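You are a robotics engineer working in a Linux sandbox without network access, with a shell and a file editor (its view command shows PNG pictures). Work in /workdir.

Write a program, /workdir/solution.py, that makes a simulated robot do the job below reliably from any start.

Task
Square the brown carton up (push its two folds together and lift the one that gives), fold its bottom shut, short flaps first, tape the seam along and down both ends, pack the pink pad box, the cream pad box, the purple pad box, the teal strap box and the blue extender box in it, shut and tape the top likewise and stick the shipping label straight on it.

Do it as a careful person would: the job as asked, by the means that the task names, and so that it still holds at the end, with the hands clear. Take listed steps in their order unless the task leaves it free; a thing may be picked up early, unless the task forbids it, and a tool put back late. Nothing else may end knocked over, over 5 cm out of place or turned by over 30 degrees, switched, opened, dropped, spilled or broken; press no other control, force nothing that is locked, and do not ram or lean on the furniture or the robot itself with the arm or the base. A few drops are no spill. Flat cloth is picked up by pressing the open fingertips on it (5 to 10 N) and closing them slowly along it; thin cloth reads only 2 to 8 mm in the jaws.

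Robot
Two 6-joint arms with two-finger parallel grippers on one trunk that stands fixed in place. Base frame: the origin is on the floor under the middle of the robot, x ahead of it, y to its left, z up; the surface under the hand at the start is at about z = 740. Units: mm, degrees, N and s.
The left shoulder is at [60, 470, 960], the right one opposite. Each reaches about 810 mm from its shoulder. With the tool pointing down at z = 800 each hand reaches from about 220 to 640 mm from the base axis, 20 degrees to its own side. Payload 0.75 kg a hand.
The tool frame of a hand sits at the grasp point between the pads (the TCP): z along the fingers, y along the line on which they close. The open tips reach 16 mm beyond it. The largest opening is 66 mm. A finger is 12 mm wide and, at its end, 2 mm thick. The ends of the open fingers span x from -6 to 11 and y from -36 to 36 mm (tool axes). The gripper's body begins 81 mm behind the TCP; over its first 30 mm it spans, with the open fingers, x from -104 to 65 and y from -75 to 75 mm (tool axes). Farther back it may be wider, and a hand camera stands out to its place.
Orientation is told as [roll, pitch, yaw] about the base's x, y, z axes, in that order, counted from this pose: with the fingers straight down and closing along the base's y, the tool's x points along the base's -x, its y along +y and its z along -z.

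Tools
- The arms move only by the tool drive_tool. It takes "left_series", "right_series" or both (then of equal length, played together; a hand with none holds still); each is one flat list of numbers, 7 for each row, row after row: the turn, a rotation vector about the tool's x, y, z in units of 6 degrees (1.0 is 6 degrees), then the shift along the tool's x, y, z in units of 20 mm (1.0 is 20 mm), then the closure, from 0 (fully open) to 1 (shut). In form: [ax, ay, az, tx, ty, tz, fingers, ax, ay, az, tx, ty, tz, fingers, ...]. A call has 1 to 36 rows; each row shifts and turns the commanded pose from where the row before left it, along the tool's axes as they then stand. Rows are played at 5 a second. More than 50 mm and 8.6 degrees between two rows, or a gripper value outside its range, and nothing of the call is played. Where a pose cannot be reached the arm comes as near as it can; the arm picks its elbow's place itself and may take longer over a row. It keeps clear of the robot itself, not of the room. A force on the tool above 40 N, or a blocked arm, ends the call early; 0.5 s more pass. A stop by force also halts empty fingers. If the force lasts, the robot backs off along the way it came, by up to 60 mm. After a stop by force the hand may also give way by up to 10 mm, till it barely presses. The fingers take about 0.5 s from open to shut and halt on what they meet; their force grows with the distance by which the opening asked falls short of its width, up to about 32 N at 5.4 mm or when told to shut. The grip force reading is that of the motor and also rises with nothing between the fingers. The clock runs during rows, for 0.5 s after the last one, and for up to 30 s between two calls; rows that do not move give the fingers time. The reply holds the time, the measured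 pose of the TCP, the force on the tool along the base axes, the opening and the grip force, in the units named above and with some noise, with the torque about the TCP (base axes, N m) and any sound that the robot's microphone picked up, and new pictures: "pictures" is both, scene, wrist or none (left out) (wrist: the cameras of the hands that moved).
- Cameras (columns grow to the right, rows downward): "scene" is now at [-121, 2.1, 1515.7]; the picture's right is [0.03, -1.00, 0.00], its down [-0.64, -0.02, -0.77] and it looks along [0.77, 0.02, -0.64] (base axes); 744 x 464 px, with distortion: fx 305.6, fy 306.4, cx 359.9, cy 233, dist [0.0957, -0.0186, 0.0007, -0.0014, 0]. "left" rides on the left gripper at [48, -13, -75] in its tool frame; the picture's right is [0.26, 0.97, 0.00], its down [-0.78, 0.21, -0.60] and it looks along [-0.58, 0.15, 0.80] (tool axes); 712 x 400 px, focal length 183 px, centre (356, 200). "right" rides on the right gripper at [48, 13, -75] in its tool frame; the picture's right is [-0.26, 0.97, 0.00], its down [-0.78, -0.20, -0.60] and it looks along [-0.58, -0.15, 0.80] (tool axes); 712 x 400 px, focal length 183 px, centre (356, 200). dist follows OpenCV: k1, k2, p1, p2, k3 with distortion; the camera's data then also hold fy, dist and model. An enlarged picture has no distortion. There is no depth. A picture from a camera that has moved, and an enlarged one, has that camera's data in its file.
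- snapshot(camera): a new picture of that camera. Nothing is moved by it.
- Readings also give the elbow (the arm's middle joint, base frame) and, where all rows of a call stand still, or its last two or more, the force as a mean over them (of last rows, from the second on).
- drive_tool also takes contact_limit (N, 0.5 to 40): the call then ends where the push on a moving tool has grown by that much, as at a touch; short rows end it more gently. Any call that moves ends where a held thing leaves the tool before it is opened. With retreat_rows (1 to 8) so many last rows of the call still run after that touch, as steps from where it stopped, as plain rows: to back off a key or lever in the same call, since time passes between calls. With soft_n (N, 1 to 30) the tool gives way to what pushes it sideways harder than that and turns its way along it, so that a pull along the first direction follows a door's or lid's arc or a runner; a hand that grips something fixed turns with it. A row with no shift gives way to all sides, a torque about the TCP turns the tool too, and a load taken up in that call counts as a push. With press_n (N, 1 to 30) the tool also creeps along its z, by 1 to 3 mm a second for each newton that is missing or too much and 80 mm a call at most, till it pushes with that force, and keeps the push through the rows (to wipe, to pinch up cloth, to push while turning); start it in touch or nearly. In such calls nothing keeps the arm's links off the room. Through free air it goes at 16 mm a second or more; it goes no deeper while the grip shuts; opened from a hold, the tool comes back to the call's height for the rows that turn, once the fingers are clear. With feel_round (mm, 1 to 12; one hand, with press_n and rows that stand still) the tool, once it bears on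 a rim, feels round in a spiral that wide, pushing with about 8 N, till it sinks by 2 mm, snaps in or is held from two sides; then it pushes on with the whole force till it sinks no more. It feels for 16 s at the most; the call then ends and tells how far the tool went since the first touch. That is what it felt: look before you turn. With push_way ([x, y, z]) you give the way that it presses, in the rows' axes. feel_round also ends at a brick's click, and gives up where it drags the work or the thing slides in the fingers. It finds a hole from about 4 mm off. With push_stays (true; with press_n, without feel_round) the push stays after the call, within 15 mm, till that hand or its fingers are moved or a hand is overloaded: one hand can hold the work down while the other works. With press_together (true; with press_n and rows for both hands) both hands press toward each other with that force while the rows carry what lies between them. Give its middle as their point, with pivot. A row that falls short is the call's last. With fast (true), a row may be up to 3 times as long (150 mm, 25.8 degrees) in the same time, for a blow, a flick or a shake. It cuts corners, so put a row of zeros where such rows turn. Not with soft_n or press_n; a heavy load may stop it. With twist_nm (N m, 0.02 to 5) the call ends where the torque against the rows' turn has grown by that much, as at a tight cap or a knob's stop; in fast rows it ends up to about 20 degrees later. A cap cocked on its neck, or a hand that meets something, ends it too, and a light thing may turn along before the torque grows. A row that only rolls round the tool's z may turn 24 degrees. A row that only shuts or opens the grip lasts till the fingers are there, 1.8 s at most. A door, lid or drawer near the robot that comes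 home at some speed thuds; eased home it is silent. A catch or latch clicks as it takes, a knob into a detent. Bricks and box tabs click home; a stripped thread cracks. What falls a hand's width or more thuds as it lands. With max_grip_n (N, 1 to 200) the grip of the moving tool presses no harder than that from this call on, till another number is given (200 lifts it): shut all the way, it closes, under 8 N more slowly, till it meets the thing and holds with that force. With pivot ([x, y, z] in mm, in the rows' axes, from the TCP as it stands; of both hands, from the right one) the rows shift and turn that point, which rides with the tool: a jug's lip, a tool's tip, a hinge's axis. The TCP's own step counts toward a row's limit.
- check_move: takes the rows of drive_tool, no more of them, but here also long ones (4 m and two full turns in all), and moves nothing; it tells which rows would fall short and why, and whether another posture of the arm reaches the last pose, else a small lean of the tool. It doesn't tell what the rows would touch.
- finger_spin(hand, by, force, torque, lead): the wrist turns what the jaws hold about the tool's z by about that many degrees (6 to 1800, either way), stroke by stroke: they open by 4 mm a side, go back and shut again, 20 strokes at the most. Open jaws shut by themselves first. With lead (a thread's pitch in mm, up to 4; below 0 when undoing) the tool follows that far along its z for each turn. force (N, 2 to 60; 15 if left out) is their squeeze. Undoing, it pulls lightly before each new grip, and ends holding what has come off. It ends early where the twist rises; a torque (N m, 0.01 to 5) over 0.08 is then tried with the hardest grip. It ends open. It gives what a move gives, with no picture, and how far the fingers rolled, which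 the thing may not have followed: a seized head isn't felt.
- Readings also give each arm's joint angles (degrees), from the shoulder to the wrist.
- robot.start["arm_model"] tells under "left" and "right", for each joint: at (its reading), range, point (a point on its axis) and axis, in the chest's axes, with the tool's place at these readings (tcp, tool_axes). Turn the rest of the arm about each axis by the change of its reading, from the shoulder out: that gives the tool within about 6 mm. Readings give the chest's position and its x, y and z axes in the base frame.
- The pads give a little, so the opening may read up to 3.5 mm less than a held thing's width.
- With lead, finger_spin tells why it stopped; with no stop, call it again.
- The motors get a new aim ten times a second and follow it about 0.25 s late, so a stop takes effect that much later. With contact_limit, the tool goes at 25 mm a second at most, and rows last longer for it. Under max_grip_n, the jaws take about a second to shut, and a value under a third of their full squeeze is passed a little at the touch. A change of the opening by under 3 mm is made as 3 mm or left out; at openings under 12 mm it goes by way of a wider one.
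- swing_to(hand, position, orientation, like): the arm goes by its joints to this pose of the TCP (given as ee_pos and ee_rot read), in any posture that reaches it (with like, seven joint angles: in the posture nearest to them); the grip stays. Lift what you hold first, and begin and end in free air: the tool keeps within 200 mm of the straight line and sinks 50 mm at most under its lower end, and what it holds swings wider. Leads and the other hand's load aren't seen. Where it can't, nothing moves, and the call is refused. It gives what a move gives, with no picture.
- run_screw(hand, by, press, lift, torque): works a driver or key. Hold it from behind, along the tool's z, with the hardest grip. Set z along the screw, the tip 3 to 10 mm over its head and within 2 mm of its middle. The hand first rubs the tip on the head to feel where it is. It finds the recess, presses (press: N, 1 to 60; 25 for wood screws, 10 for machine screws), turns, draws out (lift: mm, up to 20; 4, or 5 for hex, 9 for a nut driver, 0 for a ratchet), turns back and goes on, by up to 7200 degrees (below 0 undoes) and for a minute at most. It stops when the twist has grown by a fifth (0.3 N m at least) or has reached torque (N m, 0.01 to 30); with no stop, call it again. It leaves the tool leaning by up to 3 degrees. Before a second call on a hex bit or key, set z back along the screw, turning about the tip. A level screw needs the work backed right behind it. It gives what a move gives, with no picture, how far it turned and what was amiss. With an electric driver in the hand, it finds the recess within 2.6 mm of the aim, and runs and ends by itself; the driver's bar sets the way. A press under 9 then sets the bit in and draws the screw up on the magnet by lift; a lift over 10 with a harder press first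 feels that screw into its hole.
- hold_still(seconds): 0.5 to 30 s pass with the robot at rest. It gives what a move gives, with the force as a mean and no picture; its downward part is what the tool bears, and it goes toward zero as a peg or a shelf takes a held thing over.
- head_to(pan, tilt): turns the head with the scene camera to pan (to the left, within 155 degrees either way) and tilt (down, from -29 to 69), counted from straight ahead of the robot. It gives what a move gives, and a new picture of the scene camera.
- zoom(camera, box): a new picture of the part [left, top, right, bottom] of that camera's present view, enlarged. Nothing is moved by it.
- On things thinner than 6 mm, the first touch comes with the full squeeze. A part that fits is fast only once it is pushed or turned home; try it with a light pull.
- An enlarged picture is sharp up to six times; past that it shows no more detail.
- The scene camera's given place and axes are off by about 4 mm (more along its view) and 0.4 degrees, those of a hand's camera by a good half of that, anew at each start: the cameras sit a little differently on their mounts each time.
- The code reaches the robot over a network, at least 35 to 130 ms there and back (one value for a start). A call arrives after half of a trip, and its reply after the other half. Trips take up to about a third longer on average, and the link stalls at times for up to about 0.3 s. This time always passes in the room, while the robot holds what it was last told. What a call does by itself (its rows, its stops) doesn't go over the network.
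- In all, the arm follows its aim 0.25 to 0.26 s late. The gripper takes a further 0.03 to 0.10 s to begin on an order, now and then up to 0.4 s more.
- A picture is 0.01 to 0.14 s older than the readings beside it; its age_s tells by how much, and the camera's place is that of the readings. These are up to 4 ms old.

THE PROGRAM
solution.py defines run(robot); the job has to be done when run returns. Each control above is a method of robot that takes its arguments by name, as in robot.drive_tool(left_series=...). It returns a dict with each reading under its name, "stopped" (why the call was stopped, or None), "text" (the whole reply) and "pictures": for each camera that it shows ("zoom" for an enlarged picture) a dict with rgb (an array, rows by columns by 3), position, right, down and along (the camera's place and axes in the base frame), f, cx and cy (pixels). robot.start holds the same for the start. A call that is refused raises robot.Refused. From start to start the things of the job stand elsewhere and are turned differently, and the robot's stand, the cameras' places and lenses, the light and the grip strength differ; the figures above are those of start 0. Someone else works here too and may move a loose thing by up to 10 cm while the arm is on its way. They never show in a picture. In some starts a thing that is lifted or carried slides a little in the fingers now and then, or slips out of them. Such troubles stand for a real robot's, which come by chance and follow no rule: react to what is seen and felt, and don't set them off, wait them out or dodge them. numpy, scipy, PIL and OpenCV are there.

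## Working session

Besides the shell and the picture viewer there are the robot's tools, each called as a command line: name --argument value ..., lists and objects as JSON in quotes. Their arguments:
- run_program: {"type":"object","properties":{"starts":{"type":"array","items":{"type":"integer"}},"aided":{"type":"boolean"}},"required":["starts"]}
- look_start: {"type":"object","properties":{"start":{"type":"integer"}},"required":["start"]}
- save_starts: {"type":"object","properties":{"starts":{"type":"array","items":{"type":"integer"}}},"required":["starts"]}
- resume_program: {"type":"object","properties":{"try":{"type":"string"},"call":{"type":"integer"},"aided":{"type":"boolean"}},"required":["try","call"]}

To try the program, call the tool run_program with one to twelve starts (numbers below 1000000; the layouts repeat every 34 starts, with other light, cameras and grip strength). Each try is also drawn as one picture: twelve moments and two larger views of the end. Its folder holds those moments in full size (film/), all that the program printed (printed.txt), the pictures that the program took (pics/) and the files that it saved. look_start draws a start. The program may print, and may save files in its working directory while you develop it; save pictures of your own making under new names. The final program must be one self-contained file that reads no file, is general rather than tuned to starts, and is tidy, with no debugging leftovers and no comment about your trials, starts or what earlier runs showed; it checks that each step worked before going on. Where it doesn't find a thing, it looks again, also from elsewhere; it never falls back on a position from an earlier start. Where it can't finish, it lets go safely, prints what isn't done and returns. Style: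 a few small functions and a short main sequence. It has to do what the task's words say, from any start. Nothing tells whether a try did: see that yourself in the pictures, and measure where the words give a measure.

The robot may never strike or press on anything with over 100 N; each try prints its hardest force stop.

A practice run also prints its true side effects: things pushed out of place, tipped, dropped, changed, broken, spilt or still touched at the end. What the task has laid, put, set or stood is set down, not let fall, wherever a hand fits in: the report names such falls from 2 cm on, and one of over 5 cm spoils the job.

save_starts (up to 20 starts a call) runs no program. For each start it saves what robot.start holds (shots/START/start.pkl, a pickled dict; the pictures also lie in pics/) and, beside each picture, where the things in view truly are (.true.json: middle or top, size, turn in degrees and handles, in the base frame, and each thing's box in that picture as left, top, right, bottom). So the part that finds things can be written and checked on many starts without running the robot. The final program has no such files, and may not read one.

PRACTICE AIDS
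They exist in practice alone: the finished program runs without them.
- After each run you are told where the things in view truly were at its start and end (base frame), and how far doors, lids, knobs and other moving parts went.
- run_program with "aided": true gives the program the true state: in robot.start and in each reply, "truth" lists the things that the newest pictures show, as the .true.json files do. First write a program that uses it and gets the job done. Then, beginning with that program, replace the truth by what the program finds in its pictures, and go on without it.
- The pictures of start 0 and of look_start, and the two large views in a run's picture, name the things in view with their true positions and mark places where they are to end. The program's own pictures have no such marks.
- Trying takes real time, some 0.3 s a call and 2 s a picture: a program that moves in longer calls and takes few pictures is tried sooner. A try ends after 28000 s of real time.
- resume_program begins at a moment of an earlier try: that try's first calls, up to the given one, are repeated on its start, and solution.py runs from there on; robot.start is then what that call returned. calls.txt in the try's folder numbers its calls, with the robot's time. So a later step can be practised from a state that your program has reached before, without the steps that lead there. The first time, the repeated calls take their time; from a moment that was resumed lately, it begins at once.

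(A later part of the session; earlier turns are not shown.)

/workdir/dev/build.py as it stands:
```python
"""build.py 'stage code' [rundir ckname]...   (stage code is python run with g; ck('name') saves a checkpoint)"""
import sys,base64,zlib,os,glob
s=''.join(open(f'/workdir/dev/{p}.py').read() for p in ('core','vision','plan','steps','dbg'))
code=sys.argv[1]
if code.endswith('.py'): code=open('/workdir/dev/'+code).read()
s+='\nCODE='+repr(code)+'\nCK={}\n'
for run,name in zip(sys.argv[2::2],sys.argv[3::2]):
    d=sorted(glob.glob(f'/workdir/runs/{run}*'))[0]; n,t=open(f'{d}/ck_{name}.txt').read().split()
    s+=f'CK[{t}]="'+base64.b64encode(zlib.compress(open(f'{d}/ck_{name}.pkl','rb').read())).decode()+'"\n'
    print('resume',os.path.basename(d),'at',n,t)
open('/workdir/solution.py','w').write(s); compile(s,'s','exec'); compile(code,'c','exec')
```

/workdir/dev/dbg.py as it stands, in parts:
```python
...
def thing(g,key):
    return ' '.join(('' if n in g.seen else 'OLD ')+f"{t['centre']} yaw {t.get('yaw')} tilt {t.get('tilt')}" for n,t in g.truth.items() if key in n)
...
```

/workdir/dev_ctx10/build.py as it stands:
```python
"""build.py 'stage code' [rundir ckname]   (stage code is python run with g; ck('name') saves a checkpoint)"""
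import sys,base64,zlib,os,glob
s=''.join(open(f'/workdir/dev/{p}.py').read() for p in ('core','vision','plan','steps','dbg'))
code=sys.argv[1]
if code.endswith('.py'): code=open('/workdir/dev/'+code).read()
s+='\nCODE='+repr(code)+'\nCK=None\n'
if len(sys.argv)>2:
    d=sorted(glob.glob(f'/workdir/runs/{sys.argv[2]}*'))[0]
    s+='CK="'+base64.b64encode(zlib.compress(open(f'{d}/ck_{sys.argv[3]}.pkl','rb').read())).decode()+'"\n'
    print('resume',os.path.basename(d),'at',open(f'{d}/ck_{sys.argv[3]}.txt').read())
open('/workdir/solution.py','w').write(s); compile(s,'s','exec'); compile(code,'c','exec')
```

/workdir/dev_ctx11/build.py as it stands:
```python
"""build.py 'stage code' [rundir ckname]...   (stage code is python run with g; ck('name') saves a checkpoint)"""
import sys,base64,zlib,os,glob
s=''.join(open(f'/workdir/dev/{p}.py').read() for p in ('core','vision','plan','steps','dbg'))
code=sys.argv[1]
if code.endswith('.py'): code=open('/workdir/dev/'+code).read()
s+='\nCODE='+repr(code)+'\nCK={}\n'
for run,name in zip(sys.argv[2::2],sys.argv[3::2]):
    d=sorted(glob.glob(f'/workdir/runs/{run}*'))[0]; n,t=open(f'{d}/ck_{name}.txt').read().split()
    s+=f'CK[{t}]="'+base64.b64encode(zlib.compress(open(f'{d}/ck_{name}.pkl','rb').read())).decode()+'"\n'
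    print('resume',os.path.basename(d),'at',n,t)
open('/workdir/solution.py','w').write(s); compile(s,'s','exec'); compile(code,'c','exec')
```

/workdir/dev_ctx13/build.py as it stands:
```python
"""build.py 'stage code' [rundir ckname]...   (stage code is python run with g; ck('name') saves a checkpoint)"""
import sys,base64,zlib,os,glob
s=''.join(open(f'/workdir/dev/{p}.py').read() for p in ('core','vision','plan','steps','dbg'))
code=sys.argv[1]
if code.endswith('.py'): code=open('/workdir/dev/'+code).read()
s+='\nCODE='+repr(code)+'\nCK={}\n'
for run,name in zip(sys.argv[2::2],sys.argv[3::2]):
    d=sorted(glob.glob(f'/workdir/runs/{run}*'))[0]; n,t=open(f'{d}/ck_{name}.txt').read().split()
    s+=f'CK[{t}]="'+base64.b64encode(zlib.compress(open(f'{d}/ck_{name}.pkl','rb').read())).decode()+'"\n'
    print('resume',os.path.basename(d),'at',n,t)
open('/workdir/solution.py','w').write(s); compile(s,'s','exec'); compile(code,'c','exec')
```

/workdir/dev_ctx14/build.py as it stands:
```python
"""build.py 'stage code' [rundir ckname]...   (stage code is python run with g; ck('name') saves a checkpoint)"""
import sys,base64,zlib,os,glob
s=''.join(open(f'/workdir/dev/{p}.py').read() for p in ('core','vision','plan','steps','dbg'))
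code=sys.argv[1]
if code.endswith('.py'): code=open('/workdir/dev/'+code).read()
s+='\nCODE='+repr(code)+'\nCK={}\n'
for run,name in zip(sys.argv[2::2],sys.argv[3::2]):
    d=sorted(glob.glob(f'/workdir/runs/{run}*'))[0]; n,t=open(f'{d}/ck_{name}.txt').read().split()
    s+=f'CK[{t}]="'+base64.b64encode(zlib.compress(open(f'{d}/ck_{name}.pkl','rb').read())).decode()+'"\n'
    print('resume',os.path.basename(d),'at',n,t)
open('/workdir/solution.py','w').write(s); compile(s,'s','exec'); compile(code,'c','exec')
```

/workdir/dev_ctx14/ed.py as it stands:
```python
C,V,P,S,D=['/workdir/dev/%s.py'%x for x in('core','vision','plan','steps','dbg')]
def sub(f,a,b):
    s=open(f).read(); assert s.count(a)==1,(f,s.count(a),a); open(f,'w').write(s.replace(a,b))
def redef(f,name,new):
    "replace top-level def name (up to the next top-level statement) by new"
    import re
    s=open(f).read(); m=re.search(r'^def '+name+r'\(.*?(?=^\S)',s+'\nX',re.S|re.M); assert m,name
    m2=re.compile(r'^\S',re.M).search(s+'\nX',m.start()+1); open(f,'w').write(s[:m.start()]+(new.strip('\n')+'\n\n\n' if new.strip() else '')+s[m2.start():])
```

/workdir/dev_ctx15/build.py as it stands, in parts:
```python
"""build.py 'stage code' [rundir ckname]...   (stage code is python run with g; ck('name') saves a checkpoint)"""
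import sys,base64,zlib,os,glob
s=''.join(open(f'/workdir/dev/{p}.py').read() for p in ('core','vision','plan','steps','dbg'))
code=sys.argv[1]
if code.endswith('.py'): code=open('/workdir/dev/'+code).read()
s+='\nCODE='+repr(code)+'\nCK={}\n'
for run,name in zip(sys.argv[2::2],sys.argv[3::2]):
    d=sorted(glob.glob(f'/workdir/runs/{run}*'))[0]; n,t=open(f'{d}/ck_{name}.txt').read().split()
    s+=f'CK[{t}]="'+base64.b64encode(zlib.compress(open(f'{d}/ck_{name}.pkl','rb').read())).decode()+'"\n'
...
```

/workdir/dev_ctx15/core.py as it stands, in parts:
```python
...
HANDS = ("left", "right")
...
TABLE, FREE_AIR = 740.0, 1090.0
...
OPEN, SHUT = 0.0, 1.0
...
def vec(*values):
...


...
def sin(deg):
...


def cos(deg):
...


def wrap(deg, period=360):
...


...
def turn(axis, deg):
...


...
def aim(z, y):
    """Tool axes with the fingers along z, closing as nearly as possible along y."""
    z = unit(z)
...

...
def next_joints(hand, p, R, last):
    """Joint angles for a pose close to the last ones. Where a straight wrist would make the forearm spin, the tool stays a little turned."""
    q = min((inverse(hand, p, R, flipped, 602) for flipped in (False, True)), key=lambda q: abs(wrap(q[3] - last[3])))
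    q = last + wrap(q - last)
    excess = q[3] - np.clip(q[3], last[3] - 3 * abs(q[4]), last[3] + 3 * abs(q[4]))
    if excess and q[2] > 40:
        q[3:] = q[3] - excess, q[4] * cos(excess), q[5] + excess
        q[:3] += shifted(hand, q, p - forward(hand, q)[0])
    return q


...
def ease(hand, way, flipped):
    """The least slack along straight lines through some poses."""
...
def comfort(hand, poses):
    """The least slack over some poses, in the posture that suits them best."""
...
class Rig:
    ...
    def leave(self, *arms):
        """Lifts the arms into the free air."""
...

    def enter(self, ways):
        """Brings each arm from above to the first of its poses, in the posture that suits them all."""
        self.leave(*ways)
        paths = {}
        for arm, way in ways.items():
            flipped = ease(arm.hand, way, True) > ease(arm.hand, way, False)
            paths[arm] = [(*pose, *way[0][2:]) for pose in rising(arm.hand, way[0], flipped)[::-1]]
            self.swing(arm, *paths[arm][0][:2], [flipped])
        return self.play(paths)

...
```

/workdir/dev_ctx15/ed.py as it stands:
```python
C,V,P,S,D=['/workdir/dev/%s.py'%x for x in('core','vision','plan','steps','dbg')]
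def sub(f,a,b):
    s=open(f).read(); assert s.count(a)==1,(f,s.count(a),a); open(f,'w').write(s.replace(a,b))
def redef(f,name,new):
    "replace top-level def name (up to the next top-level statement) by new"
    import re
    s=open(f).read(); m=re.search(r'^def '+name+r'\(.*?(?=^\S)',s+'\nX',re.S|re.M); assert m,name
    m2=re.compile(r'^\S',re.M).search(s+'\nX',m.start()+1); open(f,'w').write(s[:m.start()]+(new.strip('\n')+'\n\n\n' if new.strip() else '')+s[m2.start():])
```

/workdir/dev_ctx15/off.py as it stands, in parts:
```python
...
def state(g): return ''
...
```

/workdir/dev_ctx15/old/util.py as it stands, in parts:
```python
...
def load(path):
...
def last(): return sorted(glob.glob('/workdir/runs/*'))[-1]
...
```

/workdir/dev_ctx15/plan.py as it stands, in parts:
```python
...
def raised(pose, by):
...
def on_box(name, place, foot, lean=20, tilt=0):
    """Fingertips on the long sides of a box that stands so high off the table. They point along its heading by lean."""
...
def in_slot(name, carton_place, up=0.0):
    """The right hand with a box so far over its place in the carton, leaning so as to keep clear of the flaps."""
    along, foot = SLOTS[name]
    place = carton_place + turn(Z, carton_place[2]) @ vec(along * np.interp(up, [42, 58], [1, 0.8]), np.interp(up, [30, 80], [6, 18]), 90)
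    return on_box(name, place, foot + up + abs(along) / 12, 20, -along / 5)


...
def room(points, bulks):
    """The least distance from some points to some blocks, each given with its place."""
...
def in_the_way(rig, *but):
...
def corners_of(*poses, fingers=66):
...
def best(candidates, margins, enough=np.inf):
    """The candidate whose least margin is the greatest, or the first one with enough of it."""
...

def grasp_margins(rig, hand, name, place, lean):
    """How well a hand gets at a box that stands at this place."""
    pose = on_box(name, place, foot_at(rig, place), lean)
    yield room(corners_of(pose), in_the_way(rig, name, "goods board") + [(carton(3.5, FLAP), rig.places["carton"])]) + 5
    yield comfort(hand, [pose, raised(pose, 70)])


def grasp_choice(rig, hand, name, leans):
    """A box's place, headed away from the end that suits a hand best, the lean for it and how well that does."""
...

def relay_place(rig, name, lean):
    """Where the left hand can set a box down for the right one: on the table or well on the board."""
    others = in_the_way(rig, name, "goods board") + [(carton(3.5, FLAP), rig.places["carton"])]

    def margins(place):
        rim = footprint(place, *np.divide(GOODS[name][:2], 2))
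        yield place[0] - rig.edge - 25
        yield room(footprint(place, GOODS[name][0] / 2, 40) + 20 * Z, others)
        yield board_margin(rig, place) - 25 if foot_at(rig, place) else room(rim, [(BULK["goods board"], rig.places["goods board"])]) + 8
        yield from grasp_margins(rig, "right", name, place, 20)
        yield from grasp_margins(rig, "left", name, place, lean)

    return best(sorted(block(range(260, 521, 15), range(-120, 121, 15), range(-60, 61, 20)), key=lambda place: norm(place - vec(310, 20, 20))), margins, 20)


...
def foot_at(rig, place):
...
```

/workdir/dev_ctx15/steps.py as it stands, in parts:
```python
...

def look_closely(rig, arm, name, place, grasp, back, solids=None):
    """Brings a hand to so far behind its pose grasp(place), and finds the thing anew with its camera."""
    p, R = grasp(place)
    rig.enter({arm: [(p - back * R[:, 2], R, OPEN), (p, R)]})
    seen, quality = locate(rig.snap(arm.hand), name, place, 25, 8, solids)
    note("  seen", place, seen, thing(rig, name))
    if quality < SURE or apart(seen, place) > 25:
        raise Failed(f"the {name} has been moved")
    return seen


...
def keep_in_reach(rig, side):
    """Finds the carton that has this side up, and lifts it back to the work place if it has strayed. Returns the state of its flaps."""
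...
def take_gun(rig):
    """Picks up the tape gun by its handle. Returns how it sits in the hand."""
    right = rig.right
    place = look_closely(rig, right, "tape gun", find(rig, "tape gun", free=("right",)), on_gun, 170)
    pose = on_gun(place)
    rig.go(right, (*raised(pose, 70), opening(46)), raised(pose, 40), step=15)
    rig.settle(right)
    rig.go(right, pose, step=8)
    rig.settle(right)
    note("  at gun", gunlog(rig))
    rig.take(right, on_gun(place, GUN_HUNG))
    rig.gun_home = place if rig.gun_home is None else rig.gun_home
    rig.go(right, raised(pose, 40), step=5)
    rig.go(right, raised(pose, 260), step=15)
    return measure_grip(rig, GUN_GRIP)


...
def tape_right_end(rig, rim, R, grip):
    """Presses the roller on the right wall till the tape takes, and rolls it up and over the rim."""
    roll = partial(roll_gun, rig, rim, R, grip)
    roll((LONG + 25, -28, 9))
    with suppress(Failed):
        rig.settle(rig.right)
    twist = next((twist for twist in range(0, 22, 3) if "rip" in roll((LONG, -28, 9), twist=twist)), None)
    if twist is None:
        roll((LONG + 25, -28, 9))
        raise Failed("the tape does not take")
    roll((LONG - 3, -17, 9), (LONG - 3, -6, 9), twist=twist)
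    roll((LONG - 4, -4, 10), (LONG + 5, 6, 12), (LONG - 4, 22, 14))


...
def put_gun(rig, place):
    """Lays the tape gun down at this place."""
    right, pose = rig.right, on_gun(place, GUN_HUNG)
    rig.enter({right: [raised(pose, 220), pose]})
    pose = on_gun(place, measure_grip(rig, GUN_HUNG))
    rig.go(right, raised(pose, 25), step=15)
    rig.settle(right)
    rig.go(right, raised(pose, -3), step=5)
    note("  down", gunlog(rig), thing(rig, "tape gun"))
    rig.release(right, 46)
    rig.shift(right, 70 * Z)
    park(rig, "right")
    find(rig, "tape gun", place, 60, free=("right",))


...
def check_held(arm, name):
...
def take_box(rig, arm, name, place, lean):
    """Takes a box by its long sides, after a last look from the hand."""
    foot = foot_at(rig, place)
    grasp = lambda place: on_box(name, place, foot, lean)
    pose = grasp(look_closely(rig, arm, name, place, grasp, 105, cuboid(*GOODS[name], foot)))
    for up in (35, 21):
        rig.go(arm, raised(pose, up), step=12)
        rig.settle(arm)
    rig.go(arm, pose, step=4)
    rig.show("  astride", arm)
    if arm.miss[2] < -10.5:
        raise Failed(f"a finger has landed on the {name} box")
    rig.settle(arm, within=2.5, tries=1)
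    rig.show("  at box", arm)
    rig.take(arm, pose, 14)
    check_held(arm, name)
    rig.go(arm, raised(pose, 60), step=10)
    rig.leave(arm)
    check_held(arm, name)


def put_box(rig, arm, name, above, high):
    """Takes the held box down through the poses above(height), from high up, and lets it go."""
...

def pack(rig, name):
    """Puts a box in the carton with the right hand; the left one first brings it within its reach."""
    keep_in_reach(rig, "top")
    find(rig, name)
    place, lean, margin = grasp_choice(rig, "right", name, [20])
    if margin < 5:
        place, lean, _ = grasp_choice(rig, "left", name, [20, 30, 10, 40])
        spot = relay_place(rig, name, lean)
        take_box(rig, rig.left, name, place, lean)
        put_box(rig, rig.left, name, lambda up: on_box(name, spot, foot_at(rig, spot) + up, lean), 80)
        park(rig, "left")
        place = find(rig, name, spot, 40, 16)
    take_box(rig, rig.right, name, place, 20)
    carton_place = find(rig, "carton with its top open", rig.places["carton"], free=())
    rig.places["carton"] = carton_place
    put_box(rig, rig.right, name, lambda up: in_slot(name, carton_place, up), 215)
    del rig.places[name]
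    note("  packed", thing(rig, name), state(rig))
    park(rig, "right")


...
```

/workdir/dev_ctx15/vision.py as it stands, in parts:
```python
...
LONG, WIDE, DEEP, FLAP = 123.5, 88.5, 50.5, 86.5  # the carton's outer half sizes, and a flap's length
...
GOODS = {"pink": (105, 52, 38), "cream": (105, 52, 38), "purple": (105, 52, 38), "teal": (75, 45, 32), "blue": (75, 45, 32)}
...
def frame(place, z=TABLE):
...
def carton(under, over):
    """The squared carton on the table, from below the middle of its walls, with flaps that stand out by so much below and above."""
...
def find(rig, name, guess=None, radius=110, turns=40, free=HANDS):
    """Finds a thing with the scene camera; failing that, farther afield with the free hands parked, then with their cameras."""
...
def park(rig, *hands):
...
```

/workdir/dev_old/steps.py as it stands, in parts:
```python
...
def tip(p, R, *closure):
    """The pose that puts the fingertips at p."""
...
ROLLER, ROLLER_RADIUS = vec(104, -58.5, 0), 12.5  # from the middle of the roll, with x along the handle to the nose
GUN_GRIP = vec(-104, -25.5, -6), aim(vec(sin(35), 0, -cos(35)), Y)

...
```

```bash
cd /workdir && python3 - <<'E'
exec(open('/workdir/dev/ed.py').read())
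sub(C,'''key=lambda q: abs(wrap(q[3] - last[3])))
''','''key=lambda q: abs(wrap(q[3] - last[3])) + 0.6 * abs(q[3]))
''')
sub(C,'''    def enter(self, ways):
        """Brings each arm from above to the first of its poses, in the posture that suits them all."""''','''    def enter(self, ways, flips=(False, True)):
        """Brings each arm from above to the first of its poses, in that one of these postures that suits them all."""''')
sub(C,"flipped = ease(arm.hand, way, True) > ease(arm.hand, way, False)","flipped = max(flips, key=partial(ease, arm.hand, way))")
sub(S,"def look_closely(rig, arm, name, place, grasp, back, solids=None):","def look_closely(rig, arm, name, place, grasp, back, solids=None, **options):")
sub(S,"rig.enter({arm: [(p - back * R[:, 2], R, OPEN), (p, R)]})","rig.enter({arm: [(p - back * R[:, 2], R, OPEN), (p, R)]}, **options)")
sub(S,'free=("right",)), on_gun, 170)','free=("right",)), on_gun, 170, flips=(False,))')
sub(S,"rig.enter({right: [raised(pose, 220), pose]})","rig.enter({right: [raised(pose, 220)]}, flips=(False,))")
sub(S,'''    roll((LONG - 3, -17, 9), (LONG - 3, -6, 9), twist=twist)
''','''    for height, more in (-17, 1), (-9, 1), (-11, 3), (-11, 3), (-9, 3):
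        twist = min(24, twist + more)
        if "rip" in roll((LONG - 3, height, 9), twist=twist):
            break
    roll((LONG - 3, -6, 9), twist=twist)
''')
redef(P,'on_box','''def on_box(name, place, foot, lean=(20, 0)):
    """Fingertips on the long sides of a box that stands so high off the table. They lean along its heading and across it."""
    top, R = frame(place, TABLE + foot + GOODS[name][2])
    return tip(top + R @ vec(8, 0, -16), R @ turn(X, lean[1]) @ aim(vec(sin(lean[0]), 0, -cos(lean[0])), Y))
''')
sub(P,"foot + up + abs(along) / 12, 20, -along / 5)","foot + up + abs(along) / 12, (20, -along / 5))")
redef(P,'grasp_margins','''def grasp_margins(rig, name, hand, place, lean):
    """How well a hand gets at a box that stands at this place."""
    pose = on_box(name, place, foot_at(rig, place), lean)
    yield room(corners_of(pose), in_the_way(rig, name, "goods board") + [(carton(3.5, FLAP), rig.places["carton"])]) + 5
    yield comfort(hand, [pose, raised(pose, 70)])
''')
redef(P,'grasp_choice','''def grasp_choice(rig, name, hands, leans):
    """The hand for a box, its place, headed away from the end that suits best, the lean and how well all that does."""
    margins = lambda choice: (min(margin, 14) - abs(choice[2][1]) / 4 for margin in grasp_margins(rig, name, *choice))
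    choice = best([(hand, rig.places[name] + end * Z, lean) for lean in leans for hand in hands for end in (0, 180)], margins, 10)
    return (*choice, min(margins(choice)))
''')
sub(P,'''def relay_place(rig, name, lean):
    """Where the left hand can set a box down for the right one: on the table or well on the board."""''','''def relay_place(rig, name, hand, lean):
    """Where a hand can set a box down for the right one to pack: on the table or well on the board."""''')
sub(P,'''grasp_margins(rig, "right", name, place, 20)''','''grasp_margins(rig, name, "right", place, LEANS[0])''')
sub(P,'''grasp_margins(rig, "left", name, place, lean)''','''grasp_margins(rig, name, hand, place, lean)''')
sub(P,'''GUN_GRIP = vec''','''LEANS = [(along, across) for across in (0, 12, -12, 22, -22) for along in (20, 30, 10, 40)]  # of a hand on a box, the best first
GUN_GRIP = vec''')
sub(P,"lean=(20, 0)","lean")
redef(S,'pack','''def pack(rig, name):
    """Puts a box in the carton with the right hand. One that is hard to get at is first set down where that hand has room."""
    keep_in_reach(rig, "top")
    find(rig, name)
    _, place, _, margin = grasp_choice(rig, name, ["right"], LEANS[:1])
    if margin < 5:
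        hand, place, lean, _ = grasp_choice(rig, name, HANDS, TEST(rig, name))
        spot = relay_place(rig, name, hand, lean)
        take_box(rig, rig.arms[hand], name, place, lean)
        put_box(rig, rig.arms[hand], name, lambda up: on_box(name, spot, foot_at(rig, spot) + up, lean), 80)
        park(rig, hand)
        place = find(rig, name, spot, 40, 16)
    take_box(rig, rig.right, name, place, LEANS[0])
    carton_place = rig.places["carton"] = find(rig, "carton with its top open", rig.places["carton"], free=())
    put_box(rig, rig.right, name, lambda up: in_slot(name, carton_place, up), 215)
    del rig.places[name]
    note("  packed", thing(rig, name), state(rig))
    park(rig, "right")
''')
open(D,'a').write('''
def TEST(rig,name): return LEANS if rig.attempt or name=='purple' else LEANS[4:12] if name=='cream' else LEANS[12:]
''')
E
sed -i 's/    check_held(arm, name)\n    rig.go(arm, raised(pose, 60)/XX/' dev/steps.py; python3 - <<'E'
exec(open('/workdir/dev/ed.py').read())
sub(S,'''    rig.leave(arm)
    check_held(arm, name)''','''    note("  lifted", lean, arm.width, thing(rig, name))
    rig.leave(arm)
    check_held(arm, name)''')
E
cat > dev/g4.py <<'E'
exec(open('/workdir/dev/off.py').read())
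note=lambda *a:None
class G: pass
import time
for f in sorted(glob.glob('/workdir/runs/104_start*/ck_stand_upright.pkl')):
    d=pickle.load(open(f,'rb'))[0]; g=G(); g.places={k:v for k,v in d['places'].items()}; g.edge=d['edge']; s=''; t=time.process_time()
    for name in GOODS:
        r=grasp_choice(g,name,['right'],LEANS[:1])
        h,p,l,m=grasp_choice(g,name,HANDS,LEANS); s+=f' | {h[0]} {l} {m:.0f}' if r[3]<5 else ' | direct'
        del g.places[name]
    print(s,round(time.process_time()-t,1))
E
python3 dev/g4.py; sed -n '/^def park/,/^def find(/p;/^def find(/,/^def find_opened/p' dev/vision.py
```

```text
 | l (20, 0) 14 | l (20, 0) 14 | l (20, 0) 12 | l (20, 0) 14 | l (20, 0) 14 0.0
 | l (20, 0) 14 | l (20, 0) 14 | l (20, 0) 14 | l (20, 0) 14 | l (20, 0) 14 0.0
 | l (20, 0) 14 | l (10, 0) 14 | l (20, 0) 14 | l (20, 0) 14 | l (20, 0) 14 0.0
 | direct | l (20, 0) 14 | l (20, 0) 14 | l (20, 0) 14 | l (20, 0) 14 0.0
 | l (20, 0) 13 | l (20, 0) 14 | l (10, 0) 14 | l (20, 0) 11 | l (20, 0) 14 0.1
 | l (20, 0) 14 | l (20, 0) 14 | l (20, 0) 14 | l (20, 0) 14 | l (20, 0) 14 0.0
 | l (20, 0) 14 | l (20, 0) 14 | l (20, 0) 14 | l (20, 0) 14 | l (20, 0) 14 0.0
 | l (20, 0) 14 | l (20, 0) 14 | l (20, 0) 13 | l (20, 0) 14 | l (20, 0) 14 0.0
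 | l (20, 0) 14 | l (20, 0) 14 | l (20, 0) 14 | l (20, 0) 14 | l (20, 0) 14 0.0
 | direct | l (40, 0) 12 | l (20, 0) 14 | l (20, 0) 14 | l (30, 0) 13 0.1
 | l (20, 0) 14 | l (20, 0) 14 | l (20, 0) 14 | l (20, 0) 14 | l (20, 0) 14 0.0
 | l (20, 0) 14 | l (20, 0) 14 | l (40, 0) 9 | l (20, 0) 14 | l (20, 0) 14 0.1
def find(rig, name, guess=None, radius=110, turns=40, free=HANDS):
    """Finds a thing with the scene camera; failing that, farther afield with the free hands parked, then with their cameras."""
    guess = np.array(rig.places[name] if guess is None else guess, float)

    def views():
        yield rig.zoom(surroundings(name, guess, radius), margin=0), radius, turns
        park(rig, *free)
        yield rig.zoom(surroundings(name, guess, radius + 80), margin=0), radius + 80, min(88, turns + 24)
        for arm in map(rig.arms.get, free):
            for pose in [pose for pose in survey_poses(arm, frame(guess, TABLE + 120)[0]) if slack(arm.hand, *pose) > 10][:2]:
                rig.swing(arm, *pose)
                view = rig.snap(arm.hand)
                park(rig, arm.hand)
                yield view, radius + 40, turns

    for view, *scope in views():
        place, quality = locate(view, name, guess, *scope)
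        if quality > SURE:
            rig.places[name] = place
            return place
    raise Failed(f"the {name} was not found")


def upper_face(view, place):
    """How the upper side of the carton looks."""
    top, R = frame(place, TABLE + 2 * DEEP + FLAP)
    pixels = view.project(top + block(range(-90, 91, 15), range(-60, 61, 10), (0,)) @ R.T)
    light, warm, _ = (view.sample(tint, pixels) for tint in tints(view.colour))
    return "hollow" if np.median(light) < 0.7 else "taped" if np.percentile(warm, 90) > np.median(warm) + 0.35 else "plain"


def recognise(rig, names, guess, radius=110):
    """Which of these shapes the carton has now. Those with the same outline are told apart by their upper sides."""
    park(rig, *HANDS)
    view = rig.zoom(np.vstack([surroundings(name, guess, radius) for name in names]), margin=0)
    found = {name: locate(view, name, guess, radius) for name in names}
    alike = set(names) <= set(FACES)
    name = max(found, key=lambda name: found[name][1] + (alike and FACES[name] == upper_face(view, found[name][0])))
    if found[name][1] > SURE:
        rig.places["carton"] = found[name][0]
    return name


def find_opened(rig, guess):
def park(rig, *hands):
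    rig.leave(*map(rig.arms.get, hands))
    for arm in map(rig.arms.get, hands):
        side = np.sign(SHOULDER[arm.hand][1])
        if norm(arm.pose[0] - vec(220, 400 * side, 1100)) > 15:
            rig.swing(arm, vec(220, 400 * side, 1100), turn(Z, -20 * side) @ DOWN)


def survey_poses(arm, middle):
    """Four unlike postures from which a hand's camera sees a place."""
    out = (middle - SHOULDER[arm.hand]) * vec(1, 1, 0)
    ahead, side = unit(out), np.cross(Z, unit(out))
    for back, aside, height, twist in ((30, 0, 270, 0), (50, 120, 240, 50), (140, 0, 340, 0), (50, -110, 240, -50)):
        p = middle - (back + 0.85 * max(0, norm(out) - 560)) * ahead + aside * side + height * Z
        yield p, aim(middle - p, side) @ turn(Z, twist) @ turn(Y, 10)


def calibrate(rig):
    """Finds the joints' zero errors and the cameras' mounting errors from many views of the flat carton."""
    park(rig, *HANDS)
    rig.look_ahead()
    place = find(rig, "flat carton", (440, -150, -90), 230)
    targets = [Target(rig.zoom(np.vstack(placed(flat_carton(), *place))), "card")]
    for arm in rig.arms.values():
        for pose in survey_poses(arm, frame(place)[0]):
            rig.swing(arm, *pose)
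            targets.append(Target(rig.snap(arm.hand), "card"))
        park(rig, arm.hand)
    if apart(place, find(rig, "flat carton")) > 8:
        raise Failed("the flat carton has been moved")
    parts = {"scene": slice(3, 9), "left": slice(9, 24), "right": slice(24, 39)}

    def prepare(values):
        for t in targets:
            t.view.place(values[parts[t.view.camera]])

    arm_spread = [2, 0.5, 0.5, 3, 2, 3, 2.5, 2.5, 1.5, 0.25, 0.25, 0.25, 2, 2, 2]
    values, match = fit(targets, lambda v: placed(flat_carton(), *v[:3]), [*place] + [0] * 36,
                        [20, 20, 3, 0.4, 0.4, 0.4, 4, 4, 6] + 2 * arm_spread, (45, 30, 20, 12, 6, 4, 3), prepare)
    note(f"  calibrate {np.round(match, 2).tolist()} {values}")
    if np.mean(match) < 0.6:
        raise Failed("the cameras' pictures do not agree")
    rig.scene_errors, rig.left.errors, rig.right.errors = (values[part] for part in parts.values())
    for arm in rig.arms.values():
        arm.goal = arm.pose


def survey(rig):
    """Finds all the things of the job."""
    rig.edge = table_edge(rig.snap("scene"))
    x, y, _ = find(rig, "flat carton")
    board = find(rig, "goods board", (x, y + 360, 0), 170)
    for name in GOODS:
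        find(rig, name, board, 190, 88)
    find(rig, "tape gun", (x + 40, y - 300, 0), 190, 48)
    find(rig, "label", (x + 220, y - 130, 0), 160, 48)
```

```bash
cd /workdir && python3 dev/build.py "job(g)" && python3 -c "import ast;ast.parse(open('solution.py').read())"
```

```text
(no output)
```

run_program --starts '[92,93,94,95,96,97,98,99,100,101,102,103]' --aided true

```text
start 92: the program ran to its end; ended at 713 s after 551 calls; force stops 0; side effects: none; picture: runs/105_start92/film.png
truly, at the start (base frame, mm): brown carton middle [400.0, 4.0, 742.0], turned -87.0 degrees; pink pad box middle [374.0, 282.0, 767.0], turned 173.0 degrees; brown carton inside top [356.0, 1.0, 828.0], turned -87.0 degrees; cream pad box middle [517.0, 259.0, 767.0], turned 168.0 degrees; purple pad box middle [343.0, 374.0, 767.0], turned 171.0 degrees; teal strap box middle [465.0, 354.0, 764.0], turned 174.0 degrees; blue extender box middle [575.0, 336.0, 764.0], turned 167.0 degrees; shipping label middle [644.0, -183.0, 815.0], turned -69.0 degrees; goods board middle [450.0, 313.0, 744.0], turned 81.0 degrees; brown carton left bottom flap middle [309.0, 34.0, 749.0], turned to 0.0 degrees (shut 90.0, open 0.0); brown carton front bottom flap middle [307.0, -2.0, 742.0], turned to 0.0 degrees (shut 90.0, open 0.0); brown carton left wall middle [399.0, 39.0, 749.0], turned to 2.0 degrees (shut 90.0, open 0.0); brown carton back bottom flap middle [316.0, -171.0, 752.0], turned to 0.0 degrees (shut 90.0, open 0.0); brown carton back wall middle [410.0, -166.0, 752.0], turned to 178.0 degrees (shut 90.0, open 0.0); brown carton left top flap middle [488.0, 44.0, 749.0], turned to 0.0 degrees (shut 90.0, open 0.0); brown carton front top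 flap middle [494.0, 9.0, 742.0], turned to 0.0 degrees (shut 90.0, open 0.0)
truly, at the end (base frame, mm): brown carton middle [251.0, -198.0, 876.0], turned -65.0 degrees; pink pad box middle [374.0, 282.0, 767.0], turned 173.0 degrees; brown carton inside top [329.0, -162.0, 921.0], turned -65.0 degrees; cream pad box middle [517.0, 259.0, 767.0], turned 168.0 degrees; purple pad box middle [343.0, 374.0, 767.0], turned 171.0 degrees; teal strap box middle [465.0, 354.0, 764.0], turned 174.0 degrees; blue extender box middle [575.0, 336.0, 764.0], turned 167.0 degrees; shipping label middle [644.0, -183.0, 815.0], turned -69.0 degrees; brown carton front bottom flap middle [282.0, -184.0, 954.0], turned to 52.1 degrees (shut 90.0, open 0.0); brown carton right bottom flap middle [363.0, -233.0, 925.0], turned to 87.5 degrees (shut 90.0, open 0.0); brown carton right wall middle [381.0, -272.0, 876.0], turned to 89.8 degrees (shut 90.0, open 0.0); brown carton back bottom flap middle [378.0, -140.0, 954.0], turned to 52.2 degrees (shut 90.0, open 0.0); brown carton left bottom flap middle [296.0, -90.0, 925.0], turned to 87.5 degrees (shut 90.0, open 0.0); brown carton right top flap middle [381.0, -272.0, 787.0], turned to -0.0 degrees (shut 90.0, open 0.0); brown carton front top flap middle [252.0, -198.0, 783.0], turned to 1.3 degrees (shut 90.0, open 0.0); red tape gun middle [416.0, -389.0, 769.0], turned 5.0 degrees
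truly, parts that move: brown carton left bottom flap turns from 90 (shut) to 0 (open) degrees: 0 at the start, 0 to 96.1 on the way, 87.5 at the end; brown carton front bottom flap turns from 90 (shut) to 0 (open) degrees: 0 at the start, 0 to 90.3 on the way, 52.1 at the end; brown carton left wall turns from 90 (shut) to 0 (open) degrees: 2 at the start, 2 to 94.1 on the way, 89.8 at the end; brown carton back bottom flap turns from 90 (shut) to 0 (open) degrees: 0 at the start, 0 to 90.3 on the way, 52.2 at the end; brown carton back wall turns from 90 (shut) to 0 (open) degrees: 178 at the start, 45 to 178 on the way, 90.2 at the end; brown carton left top flap turns from 90 (shut) to 0 (open) degrees: 0 at the start, 0 to 0 on the way, 0 at the end; brown carton front top flap turns from 90 (shut) to 0 (open) degrees: 0 at the start, 0 to 3.5 on the way, 1.3 at the end; brown carton right bottom flap turns from 90 (shut) to 0 (open) degrees: -0 at the start, -0 to 98.9 on the way, 87.5 at the end
tape_seam: a move was cut short: out of reach
tape_seam: a move was cut short: out of reach
tape_seam: a move was cut short: out of reach
close: tape_seam did not work
tape_seam: a move was cut short: out of reach
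tape_seam: a move was cut short: out of reach
tape_seam: a move was cut short: out of reach
close: tape_seam did not work
tape_seam: a move was cut short: out of reach
tape_seam: a move was cut short: out of reach
tape_seam: a move was cut short: out of reach
close: tape_seam did not work
tape_seam: a move was cut short: out of reach
tape_seam: a move was cut short: out of reach
tape_seam: a move was cut short: out of reach
close: tape_seam did not work
tape_seam: a move was cut short: out of reach
tape_seam: a move was cut short: out of reach
tape_seam: a move was cut short: out of reach
close: tape_seam did not work
EXC Failed('close did not work')

start 93: the program ran to its end; ended at 1357 s after 868 calls; force stops 0; side effects: none; picture: runs/105_start93/film.png
truly, at the start (base frame, mm): brown carton middle [406.0, -25.0, 742.0], turned -81.0 degrees; pink pad box middle [515.0, 273.0, 767.0], turned 2.0 degrees; brown carton inside top [362.0, -32.0, 828.0], turned -81.0 degrees; cream pad box middle [370.0, 273.0, 767.0], turned -3.0 degrees; purple pad box middle [560.0, 187.0, 767.0], turned 0.0 degrees; teal strap box middle [437.0, 187.0, 764.0], turned 3.0 degrees; blue extender box middle [325.0, 187.0, 764.0], turned -4.0 degrees; shipping label middle [719.0, -289.0, 815.0], turned -87.0 degrees; brown carton left bottom flap middle [311.0, -4.0, 749.0], turned to 0.0 degrees (shut 90.0, open 0.0); brown carton front bottom flap middle [313.0, -40.0, 742.0], turned to 0.0 degrees (shut 90.0, open 0.0); brown carton left wall middle [400.0, 10.0, 749.0], turned to 2.0 degrees (shut 90.0, open 0.0); brown carton back bottom flap middle [339.0, -208.0, 752.0], turned to 0.0 degrees (shut 90.0, open 0.0); brown carton back wall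 middle [432.0, -193.0, 752.0], turned to 178.0 degrees (shut 90.0, open 0.0); brown carton left top flap middle [489.0, 24.0, 749.0], turned to 0.0 degrees (shut 90.0, open 0.0); brown carton front top flap middle [498.0, -11.0, 742.0], turned to 0.0 degrees (shut 90.0, open 0.0); goods board middle [445.0, 230.0, 744.0], turned -90.0 degrees
truly, at the end (base frame, mm): brown carton middle [480.0, -192.0, 792.0], turned -73.0 degrees; shipping label middle [354.0, -225.0, 845.0], turned 17.0 degrees; brown carton back top flap middle [353.0, -225.0, 843.0], turned to 90.0 degrees (shut 90.0, open 0.0); brown carton right top flap middle [421.0, -290.0, 839.0], turned to 89.9 degrees (shut 90.0, open 0.0); brown carton back wall middle [312.0, -238.0, 792.0], turned to 88.0 degrees (shut 90.0, open 0.0); brown carton right wall middle [432.0, -331.0, 792.0], turned to 92.0 degrees (shut 90.0, open 0.0); brown carton front top flap middle [439.0, -205.0, 843.0], turned to 90.1 degrees (shut 90.0, open 0.0); red tape gun middle [412.0, -400.0, 769.0], turned 9.0 degrees; brown carton left top flap middle [371.0, -140.0, 839.0], turned to 89.9 degrees (shut 90.0, open 0.0); goods board middle [444.0, 239.0, 744.0], turned -88.0 degrees
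truly, parts that move: brown carton left bottom flap turns from 90 (shut) to 0 (open) degrees: 0 at the start, 0 to 93.6 on the way, 89.7 at the end; brown carton front bottom flap turns from 90 (shut) to 0 (open) degrees: 0 at the start, 0 to 90.3 on the way, 90 at the end; brown carton left wall turns from 90 (shut) to 0 (open) degrees: 2 at the start, 2 to 135 on the way, 92 at the end; brown carton back bottom flap turns from 90 (shut) to 0 (open) degrees: 0 at the start, 0 to 90.3 on the way, 90 at the end; brown carton back wall turns from 90 (shut) to 0 (open) degrees: 178 at the start, 45 to 178 on the way, 88 at the end; brown carton left top flap turns from 90 (shut) to 0 (open) degrees: 0 at the start, -1.7 to 93.9 on the way, 89.9 at the end; brown carton front top flap turns from 90 (shut) to 0 (open) degrees: 0 at the start, -0.4 to 90.3 on the way, 90.1 at the end; brown carton back top flap turns from 90 (shut) to 0 (open) degrees: 0 at the start, -0.7 to 90.3 on the way, 90 at the end
square_up: the carton has not opened

start 94: the program ran to its end; ended at 1716 s after 1308 calls; force stops 0; side effects: none; picture: runs/105_start94/film.png
truly, at the start (base frame, mm): pink pad box middle [515.0, 223.0, 767.0], turned 2.0 degrees; brown carton inside top [379.0, -159.0, 828.0], turned -84.0 degrees; cream pad box middle [370.0, 223.0, 767.0], turned -3.0 degrees; purple pad box middle [560.0, 137.0, 767.0], turned 0.0 degrees; teal strap box middle [437.0, 137.0, 764.0], turned 3.0 degrees; blue extender box middle [325.0, 137.0, 764.0], turned -4.0 degrees; shipping label middle [672.0, -327.0, 815.0], turned -71.0 degrees; brown carton left wall middle [420.0, -120.0, 749.0], turned to 2.0 degrees (shut 90.0, open 0.0); brown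 carton left bottom flap middle [331.0, -129.0, 749.0], turned to 0.0 degrees (shut 90.0, open 0.0); brown carton front bottom flap middle [330.0, -164.0, 742.0], turned to 0.0 degrees (shut 90.0, open 0.0); brown carton left top flap middle [509.0, -110.0, 749.0], turned to 0.0 degrees (shut 90.0, open 0.0); brown carton front top flap middle [517.0, -145.0, 742.0], turned to 0.0 degrees (shut 90.0, open 0.0); brown carton back wall middle [441.0, -324.0, 752.0], turned to 178.0 degrees (shut 90.0, open 0.0); brown carton back bottom flap middle [348.0, -333.0, 752.0], turned to 0.0 degrees (shut 90.0, open 0.0); brown carton back top flap middle [534.0, -314.0, 752.0], turned to 0.0 degrees (shut 90.0, open 0.0); label feeder middle [696.0, -318.0, 777.0], turned -71.0 degrees
truly, at the end (base frame, mm): brown carton middle [470.0, -176.0, 792.0], turned -75.0 degrees; teal strap box middle [395.0, -224.0, 799.0], turned 14.0 degrees; shipping label middle [672.0, -327.0, 815.0], turned -71.0 degrees; brown carton back top flap middle [334.0, -206.0, 869.0], turned to 52.9 degrees (shut 90.0, open 0.0); brown carton right top flap middle [407.0, -271.0, 840.0], turned to 88.8 degrees (shut 90.0, open 0.0); brown carton back wall middle [301.0, -215.0, 792.0], turned to 88.2 degrees (shut 90.0, open 0.0); brown carton right wall middle [416.0, -313.0, 792.0], turned to 91.8 degrees (shut 90.0, open 0.0); brown carton front top flap middle [437.0, -185.0, 869.0], turned to 53.0 degrees (shut 90.0, open 0.0); red tape gun middle [370.0, -591.0, 789.0], turned -10.0 degrees; brown carton left top flap middle [364.0, -120.0, 840.0], turned to 88.8 degrees (shut 90.0, open 0.0)
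truly, parts that move: brown carton left wall turns from 90 (shut) to 0 (open) degrees: 2 at the start, 2 to 135 on the way, 91.8 at the end; brown carton left bottom flap turns from 90 (shut) to 0 (open) degrees: 0 at the start, 0 to 98.1 on the way, 89.7 at the end; brown carton front bottom flap turns from 90 (shut) to 0 (open) degrees: 0 at the start, 0 to 90.3 on the way, 90 at the end; brown carton left top flap turns from 90 (shut) to 0 (open) degrees: 0 at the start, -0.3 to 98 on the way, 88.8 at the end; brown carton front top flap turns from 90 (shut) to 0 (open) degrees: 0 at the start, 0 to 90.3 on the way, 53 at the end; brown carton back wall turns from 90 (shut) to 0 (open) degrees: 178 at the start, 45 to 178 on the way, 88.2 at the end; brown carton back bottom flap turns from 90 (shut) to 0 (open) degrees: 0 at the start, -0.5 to 90.3 on the way, 90 at the end; brown carton back top flap turns from 90 (shut) to 0 (open) degrees: 0 at the start, -1.1 to 90.3 on the way, 52.9 at the end
close: a move was cut short: stopped in row 4 (right hand): the held thing left the tool; the commanded pose is now the measured one
pack: the pink box is not in the hand
pack: the teal box is not in the hand
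pack: the blue box is not in the hand
tape_seam: the tape gun has been moved
tape_seam: the tape gun has been moved
tape_seam: the tape gun has been moved
close: tape_seam did not work
tape_seam: the tape gun has been moved
tape_seam: the tape gun has been moved
tape_seam: the tape gun has been moved
close: tape_seam did not work
tape_seam: the tape gun has been moved
tape_seam: the tape gun has been moved
tape_seam: the tape gun has been moved
close: tape_seam did not work
tape_seam: the tape gun has been moved
tape_seam: the tape gun has been moved
tape_seam: the tape gun has been moved
close: tape_seam did not work
tape_seam: the tape gun has been moved
tape_seam: the tape gun has been moved
tape_seam: the tape gun has been moved
close: tape_seam did not work
EXC Failed('close did not work')

start 95: the program ran to its end; ended at 1307 s after 880 calls; force stops 0; side effects: none; picture: runs/105_start95/film.png
truly, at the start (base frame, mm): pink pad box middle [563.0, 152.0, 767.0], turned -2.0 degrees; brown carton inside top [426.0, -124.0, 828.0], turned -100.0 degrees; cream pad box middle [418.0, 161.0, 767.0], turned -7.0 degrees; purple pad box middle [602.0, 63.0, 767.0], turned -4.0 degrees; teal strap box middle [479.0, 71.0, 764.0], turned -1.0 degrees; blue extender box middle [368.0, 78.0, 764.0], turned -8.0 degrees; shipping label middle [685.0, -368.0, 815.0], turned -98.0 degrees; brown carton back bottom flap middle [348.0, -282.0, 752.0], turned to 0.0 degrees (shut 90.0, open 0.0); brown carton back wall middle [440.0, -299.0, 752.0], turned to 178.0 degrees (shut 90.0, open 0.0); brown carton front bottom flap middle [377.0, -115.0, 742.0], turned to 0.0 degrees (shut 90.0, open 0.0); brown carton back top flap middle [532.0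, -315.0, 752.0], turned to 0.0 degrees (shut 90.0, open 0.0); brown carton left bottom flap middle [387.0, -81.0, 749.0], turned to 0.0 degrees (shut 90.0, open 0.0); brown carton left wall middle [476.0, -97.0, 749.0], turned to 2.0 degrees (shut 90.0, open 0.0); brown carton front top flap middle [562.0, -148.0, 742.0], turned to 0.0 degrees (shut 90.0, open 0.0); brown carton left top flap middle [564.0, -113.0, 749.0], turned to 0.0 degrees (shut 90.0, open 0.0); goods board middle [490.0, 113.0, 744.0], turned -94.0 degrees
truly, at the end (base frame, mm): brown carton middle [458.0, -210.0, 792.0], turned -75.0 degrees; shipping label middle [332.0, -240.0, 845.0], turned 15.0 degrees; brown carton back top flap middle [330.0, -237.0, 843.0], turned to 90.0 degrees (shut 90.0, open 0.0); brown carton right top flap middle [394.0, -305.0, 839.0], turned to 89.9 degrees (shut 90.0, open 0.0); brown carton back wall middle [288.0, -248.0, 792.0], turned to 88.1 degrees (shut 90.0, open 0.0); brown carton right wall middle [404.0, -347.0, 792.0], turned to 91.9 degrees (shut 90.0, open 0.0); brown carton front top flap middle [416.0, -221.0, 843.0], turned to 90.1 degrees (shut 90.0, open 0.0); brown carton left top flap middle [352.0, -153.0, 839.0], turned to 89.9 degrees (shut 90.0, open 0.0); brown carton left wall middle [342.0, -111.0, 792.0], turned to 91.9 degrees (shut 90.0, open 0.0)
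truly, parts that move: brown carton back bottom flap turns from 90 (shut) to 0 (open) degrees: 0 at the start, 0 to 90.3 on the way, 90 at the end; brown carton back wall turns from 90 (shut) to 0 (open) degrees: 178 at the start, 45 to 178 on the way, 88.1 at the end; brown carton front bottom flap turns from 90 (shut) to 0 (open) degrees: 0 at the start, 0 to 90.3 on the way, 90 at the end; brown carton back top flap turns from 90 (shut) to 0 (open) degrees: 0 at the start, -0.5 to 90.3 on the way, 90 at the end; brown carton left bottom flap turns from 90 (shut) to 0 (open) degrees: 0 at the start, 0 to 101.8 on the way, 89.7 at the end; brown carton left wall turns from 90 (shut) to 0 (open) degrees: 2 at the start, 2 to 135 on the way, 91.9 at the end; brown carton front top flap turns from 90 (shut) to 0 (open) degrees: 0 at the start, -1 to 90.3 on the way, 90.1 at the end; brown carton left top flap turns from 90 (shut) to 0 (open) degrees: 0 at the start, -1.3 to 99.3 on the way, 89.9 at the end
pack: the blue box is not in the hand

start 96: the program ran to its end; ended at 799 s after 611 calls; force stops 0; side effects: none; picture: runs/105_start96/film.png
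truly, at the start (base frame, mm): brown carton middle [420.0, 35.0, 742.0], turned -90.0 degrees; pink pad box middle [515.0, 373.0, 767.0], turned 2.0 degrees; brown carton inside top [375.0, 35.0, 828.0], turned -90.0 degrees; cream pad box middle [370.0, 373.0, 767.0], turned -3.0 degrees; purple pad box middle [560.0, 287.0, 767.0], turned 0.0 degrees; teal strap box middle [437.0, 287.0, 764.0], turned 3.0 degrees; blue extender box middle [325.0, 287.0, 764.0], turned -4.0 degrees; shipping label middle [654.0, -175.0, 815.0], turned -90.0 degrees; brown carton left bottom flap middle [330.0, 70.0, 749.0], turned to 0.0 degrees (shut 90.0, open 0.0); brown carton front bottom flap middle [326.0, 35.0, 742.0], turned to 0.0 degrees (shut 90.0, open 0.0); goods board middle [445.0, 330.0, 744.0], turned -90.0 degrees; brown carton back bottom flap middle [326.0, -135.0, 752.0], turned to 0.0 degrees (shut 90.0, open 0.0); brown carton left wall middle [420.0, 70.0, 749.0], turned to 2.0 degrees (shut 90.0, open 0.0); brown carton back wall middle [420.0, -135.0, 752.0], turned to 178.0 degrees (shut 90.0, open 0.0); brown carton left top flap middle [510.0, 70.0, 749.0], turned to 0.0 degrees (shut 90.0, open 0.0); brown carton front top flap middle [514.0, 35.0, 742.0], turned to 0.0 degrees (shut 90.0, open 0.0)
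truly, at the end (base frame, mm): brown carton middle [269.0, -203.0, 876.0], turned -69.0 degrees; pink pad box middle [515.0, 373.0, 767.0], turned 2.0 degrees; brown carton inside top [350.0, -172.0, 921.0], turned -69.0 degrees; cream pad box middle [370.0, 373.0, 767.0], turned -3.0 degrees; purple pad box middle [560.0, 287.0, 767.0], turned 0.0 degrees; teal strap box middle [437.0, 287.0, 764.0], turned 3.0 degrees; blue extender box middle [325.0, 287.0, 764.0], turned -4.0 degrees; shipping label middle [654.0, -175.0, 815.0], turned -90.0 degrees; brown carton front bottom flap middle [301.0, -191.0, 954.0], turned to 52.3 degrees (shut 90.0, open 0.0); brown carton right bottom flap middle [378.0, -245.0, 925.0], turned to 87.5 degrees (shut 90.0, open 0.0); brown carton right wall middle [394.0, -286.0, 876.0], turned to 90.0 degrees (shut 90.0, open 0.0); brown carton back bottom flap middle [399.0, -153.0, 954.0], turned to 52.3 degrees (shut 90.0, open 0.0); brown carton left bottom flap middle [322.0, -99.0, 925.0], turned to 87.5 degrees (shut 90.0, open 0.0); brown carton right top flap middle [394.0, -286.0, 787.0], turned to -0.0 degrees (shut 90.0, open 0.0); brown carton front top flap middle [270.0, -203.0, 783.0], turned to 1.1 degrees (shut 90.0, open 0.0); brown carton back wall middle [431.0, -141.0, 876.0], turned to 90.0 degrees (shut 90.0, open 0.0)
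truly, parts that move: brown carton left bottom flap turns from 90 (shut) to 0 (open) degrees: 0 at the start, 0 to 100.5 on the way, 87.5 at the end; brown carton front bottom flap turns from 90 (shut) to 0 (open) degrees: 0 at the start, 0 to 90.3 on the way, 52.3 at the end; brown carton back bottom flap turns from 90 (shut) to 0 (open) degrees: 0 at the start, 0 to 90.3 on the way, 52.3 at the end; brown carton left wall turns from 90 (shut) to 0 (open) degrees: 2 at the start, 2 to 135 on the way, 90 at the end; brown carton back wall turns from 90 (shut) to 0 (open) degrees: 178 at the start, 45 to 178 on the way, 90 at the end; brown carton left top flap turns from 90 (shut) to 0 (open) degrees: 0 at the start, 0 to 0 on the way, 0 at the end; brown carton front top flap turns from 90 (shut) to 0 (open) degrees: 0 at the start, 0 to 3.1 on the way, 1.1 at the end; brown carton right bottom flap turns from 90 (shut) to 0 (open) degrees: -0 at the start, -0 to 99.9 on the way, 87.5 at the end
tape_seam: a move was cut short: out of reach
tape_seam: a move was cut short: out of reach
tape_seam: a move was cut short: out of reach
close: tape_seam did not work
tape_seam: a move was cut short: out of reach
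tape_seam: a move was cut short: out of reach
tape_seam: a move was cut short: out of reach
close: tape_seam did not work
tape_seam: a move was cut short: out of reach
tape_seam: a move was cut short: out of reach
tape_seam: a move was cut short: out of reach
close: tape_seam did not work
tape_seam: a move was cut short: out of reach
tape_seam: a move was cut short: out of reach
tape_seam: a move was cut short: out of reach
close: tape_seam did not work
tape_seam: a move was cut short: out of reach
tape_seam: a move was cut short: out of reach
tape_seam: a move was cut short: out of reach
close: tape_seam did not work
EXC Failed('close did not work')

start 97: the program ran to its end; ended at 1391 s after 931 calls; force stops 1, the hardest at 40 N; side effects: none; picture: runs/105_start97/film.png
truly, at the start (base frame, mm): pink pad box middle [513.0, 255.0, 767.0], turned 3.0 degrees; brown carton inside top [429.0, -87.0, 828.0], turned -87.0 degrees; cream pad box middle [368.0, 252.0, 767.0], turned -2.0 degrees; purple pad box middle [559.0, 170.0, 767.0], turned 1.0 degrees; teal strap box middle [436.0, 168.0, 764.0], turned 4.0 degrees; blue extender box middle [324.0, 165.0, 764.0], turned -3.0 degrees; shipping label middle [683.0, -275.0, 815.0], turned -98.0 degrees; brown carton left bottom flap middle [381.0, -55.0, 749.0], turned to 0.0 degrees (shut 90.0, open 0.0); brown carton front bottom flap middle [380.0, -90.0, 742.0], turned to 0.0 degrees (shut 90.0, open 0.0); goods board middle [444.0, 211.0, 744.0], turned -89.0 degrees; brown carton left wall middle [471.0, -50.0, 749.0], turned to 2.0 degrees (shut 90.0, open 0.0); brown carton back bottom flap middle [390.0, -260.0, 752.0], turned to 0.0 degrees (shut 90.0, open 0.0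); brown carton back wall middle [483.0, -254.0, 752.0], turned to 178.0 degrees (shut 90.0, open 0.0); brown carton left top flap middle [561.0, -44.0, 749.0], turned to 0.0 degrees (shut 90.0, open 0.0); brown carton front top flap middle [567.0, -79.0, 742.0], turned to 0.0 degrees (shut 90.0, open 0.0)
truly, at the end (base frame, mm): brown carton middle [475.0, -175.0, 792.0], turned -75.0 degrees; shipping label middle [350.0, -204.0, 845.0], turned 14.0 degrees; brown carton back top flap middle [347.0, -203.0, 843.0], turned to 90.0 degrees (shut 90.0, open 0.0); brown carton right top flap middle [412.0, -270.0, 839.0], turned to 89.9 degrees (shut 90.0, open 0.0); brown carton back wall middle [306.0, -214.0, 792.0], turned to 88.0 degrees (shut 90.0, open 0.0); brown carton right wall middle [422.0, -312.0, 792.0], turned to 92.0 degrees (shut 90.0, open 0.0); brown carton front top flap middle [433.0, -186.0, 843.0], turned to 90.1 degrees (shut 90.0, open 0.0); brown carton left top flap middle [368.0, -119.0, 839.0], turned to 89.9 degrees (shut 90.0, open 0.0); red tape gun middle [451.0, -485.0, 769.0], turned 0.0 degrees
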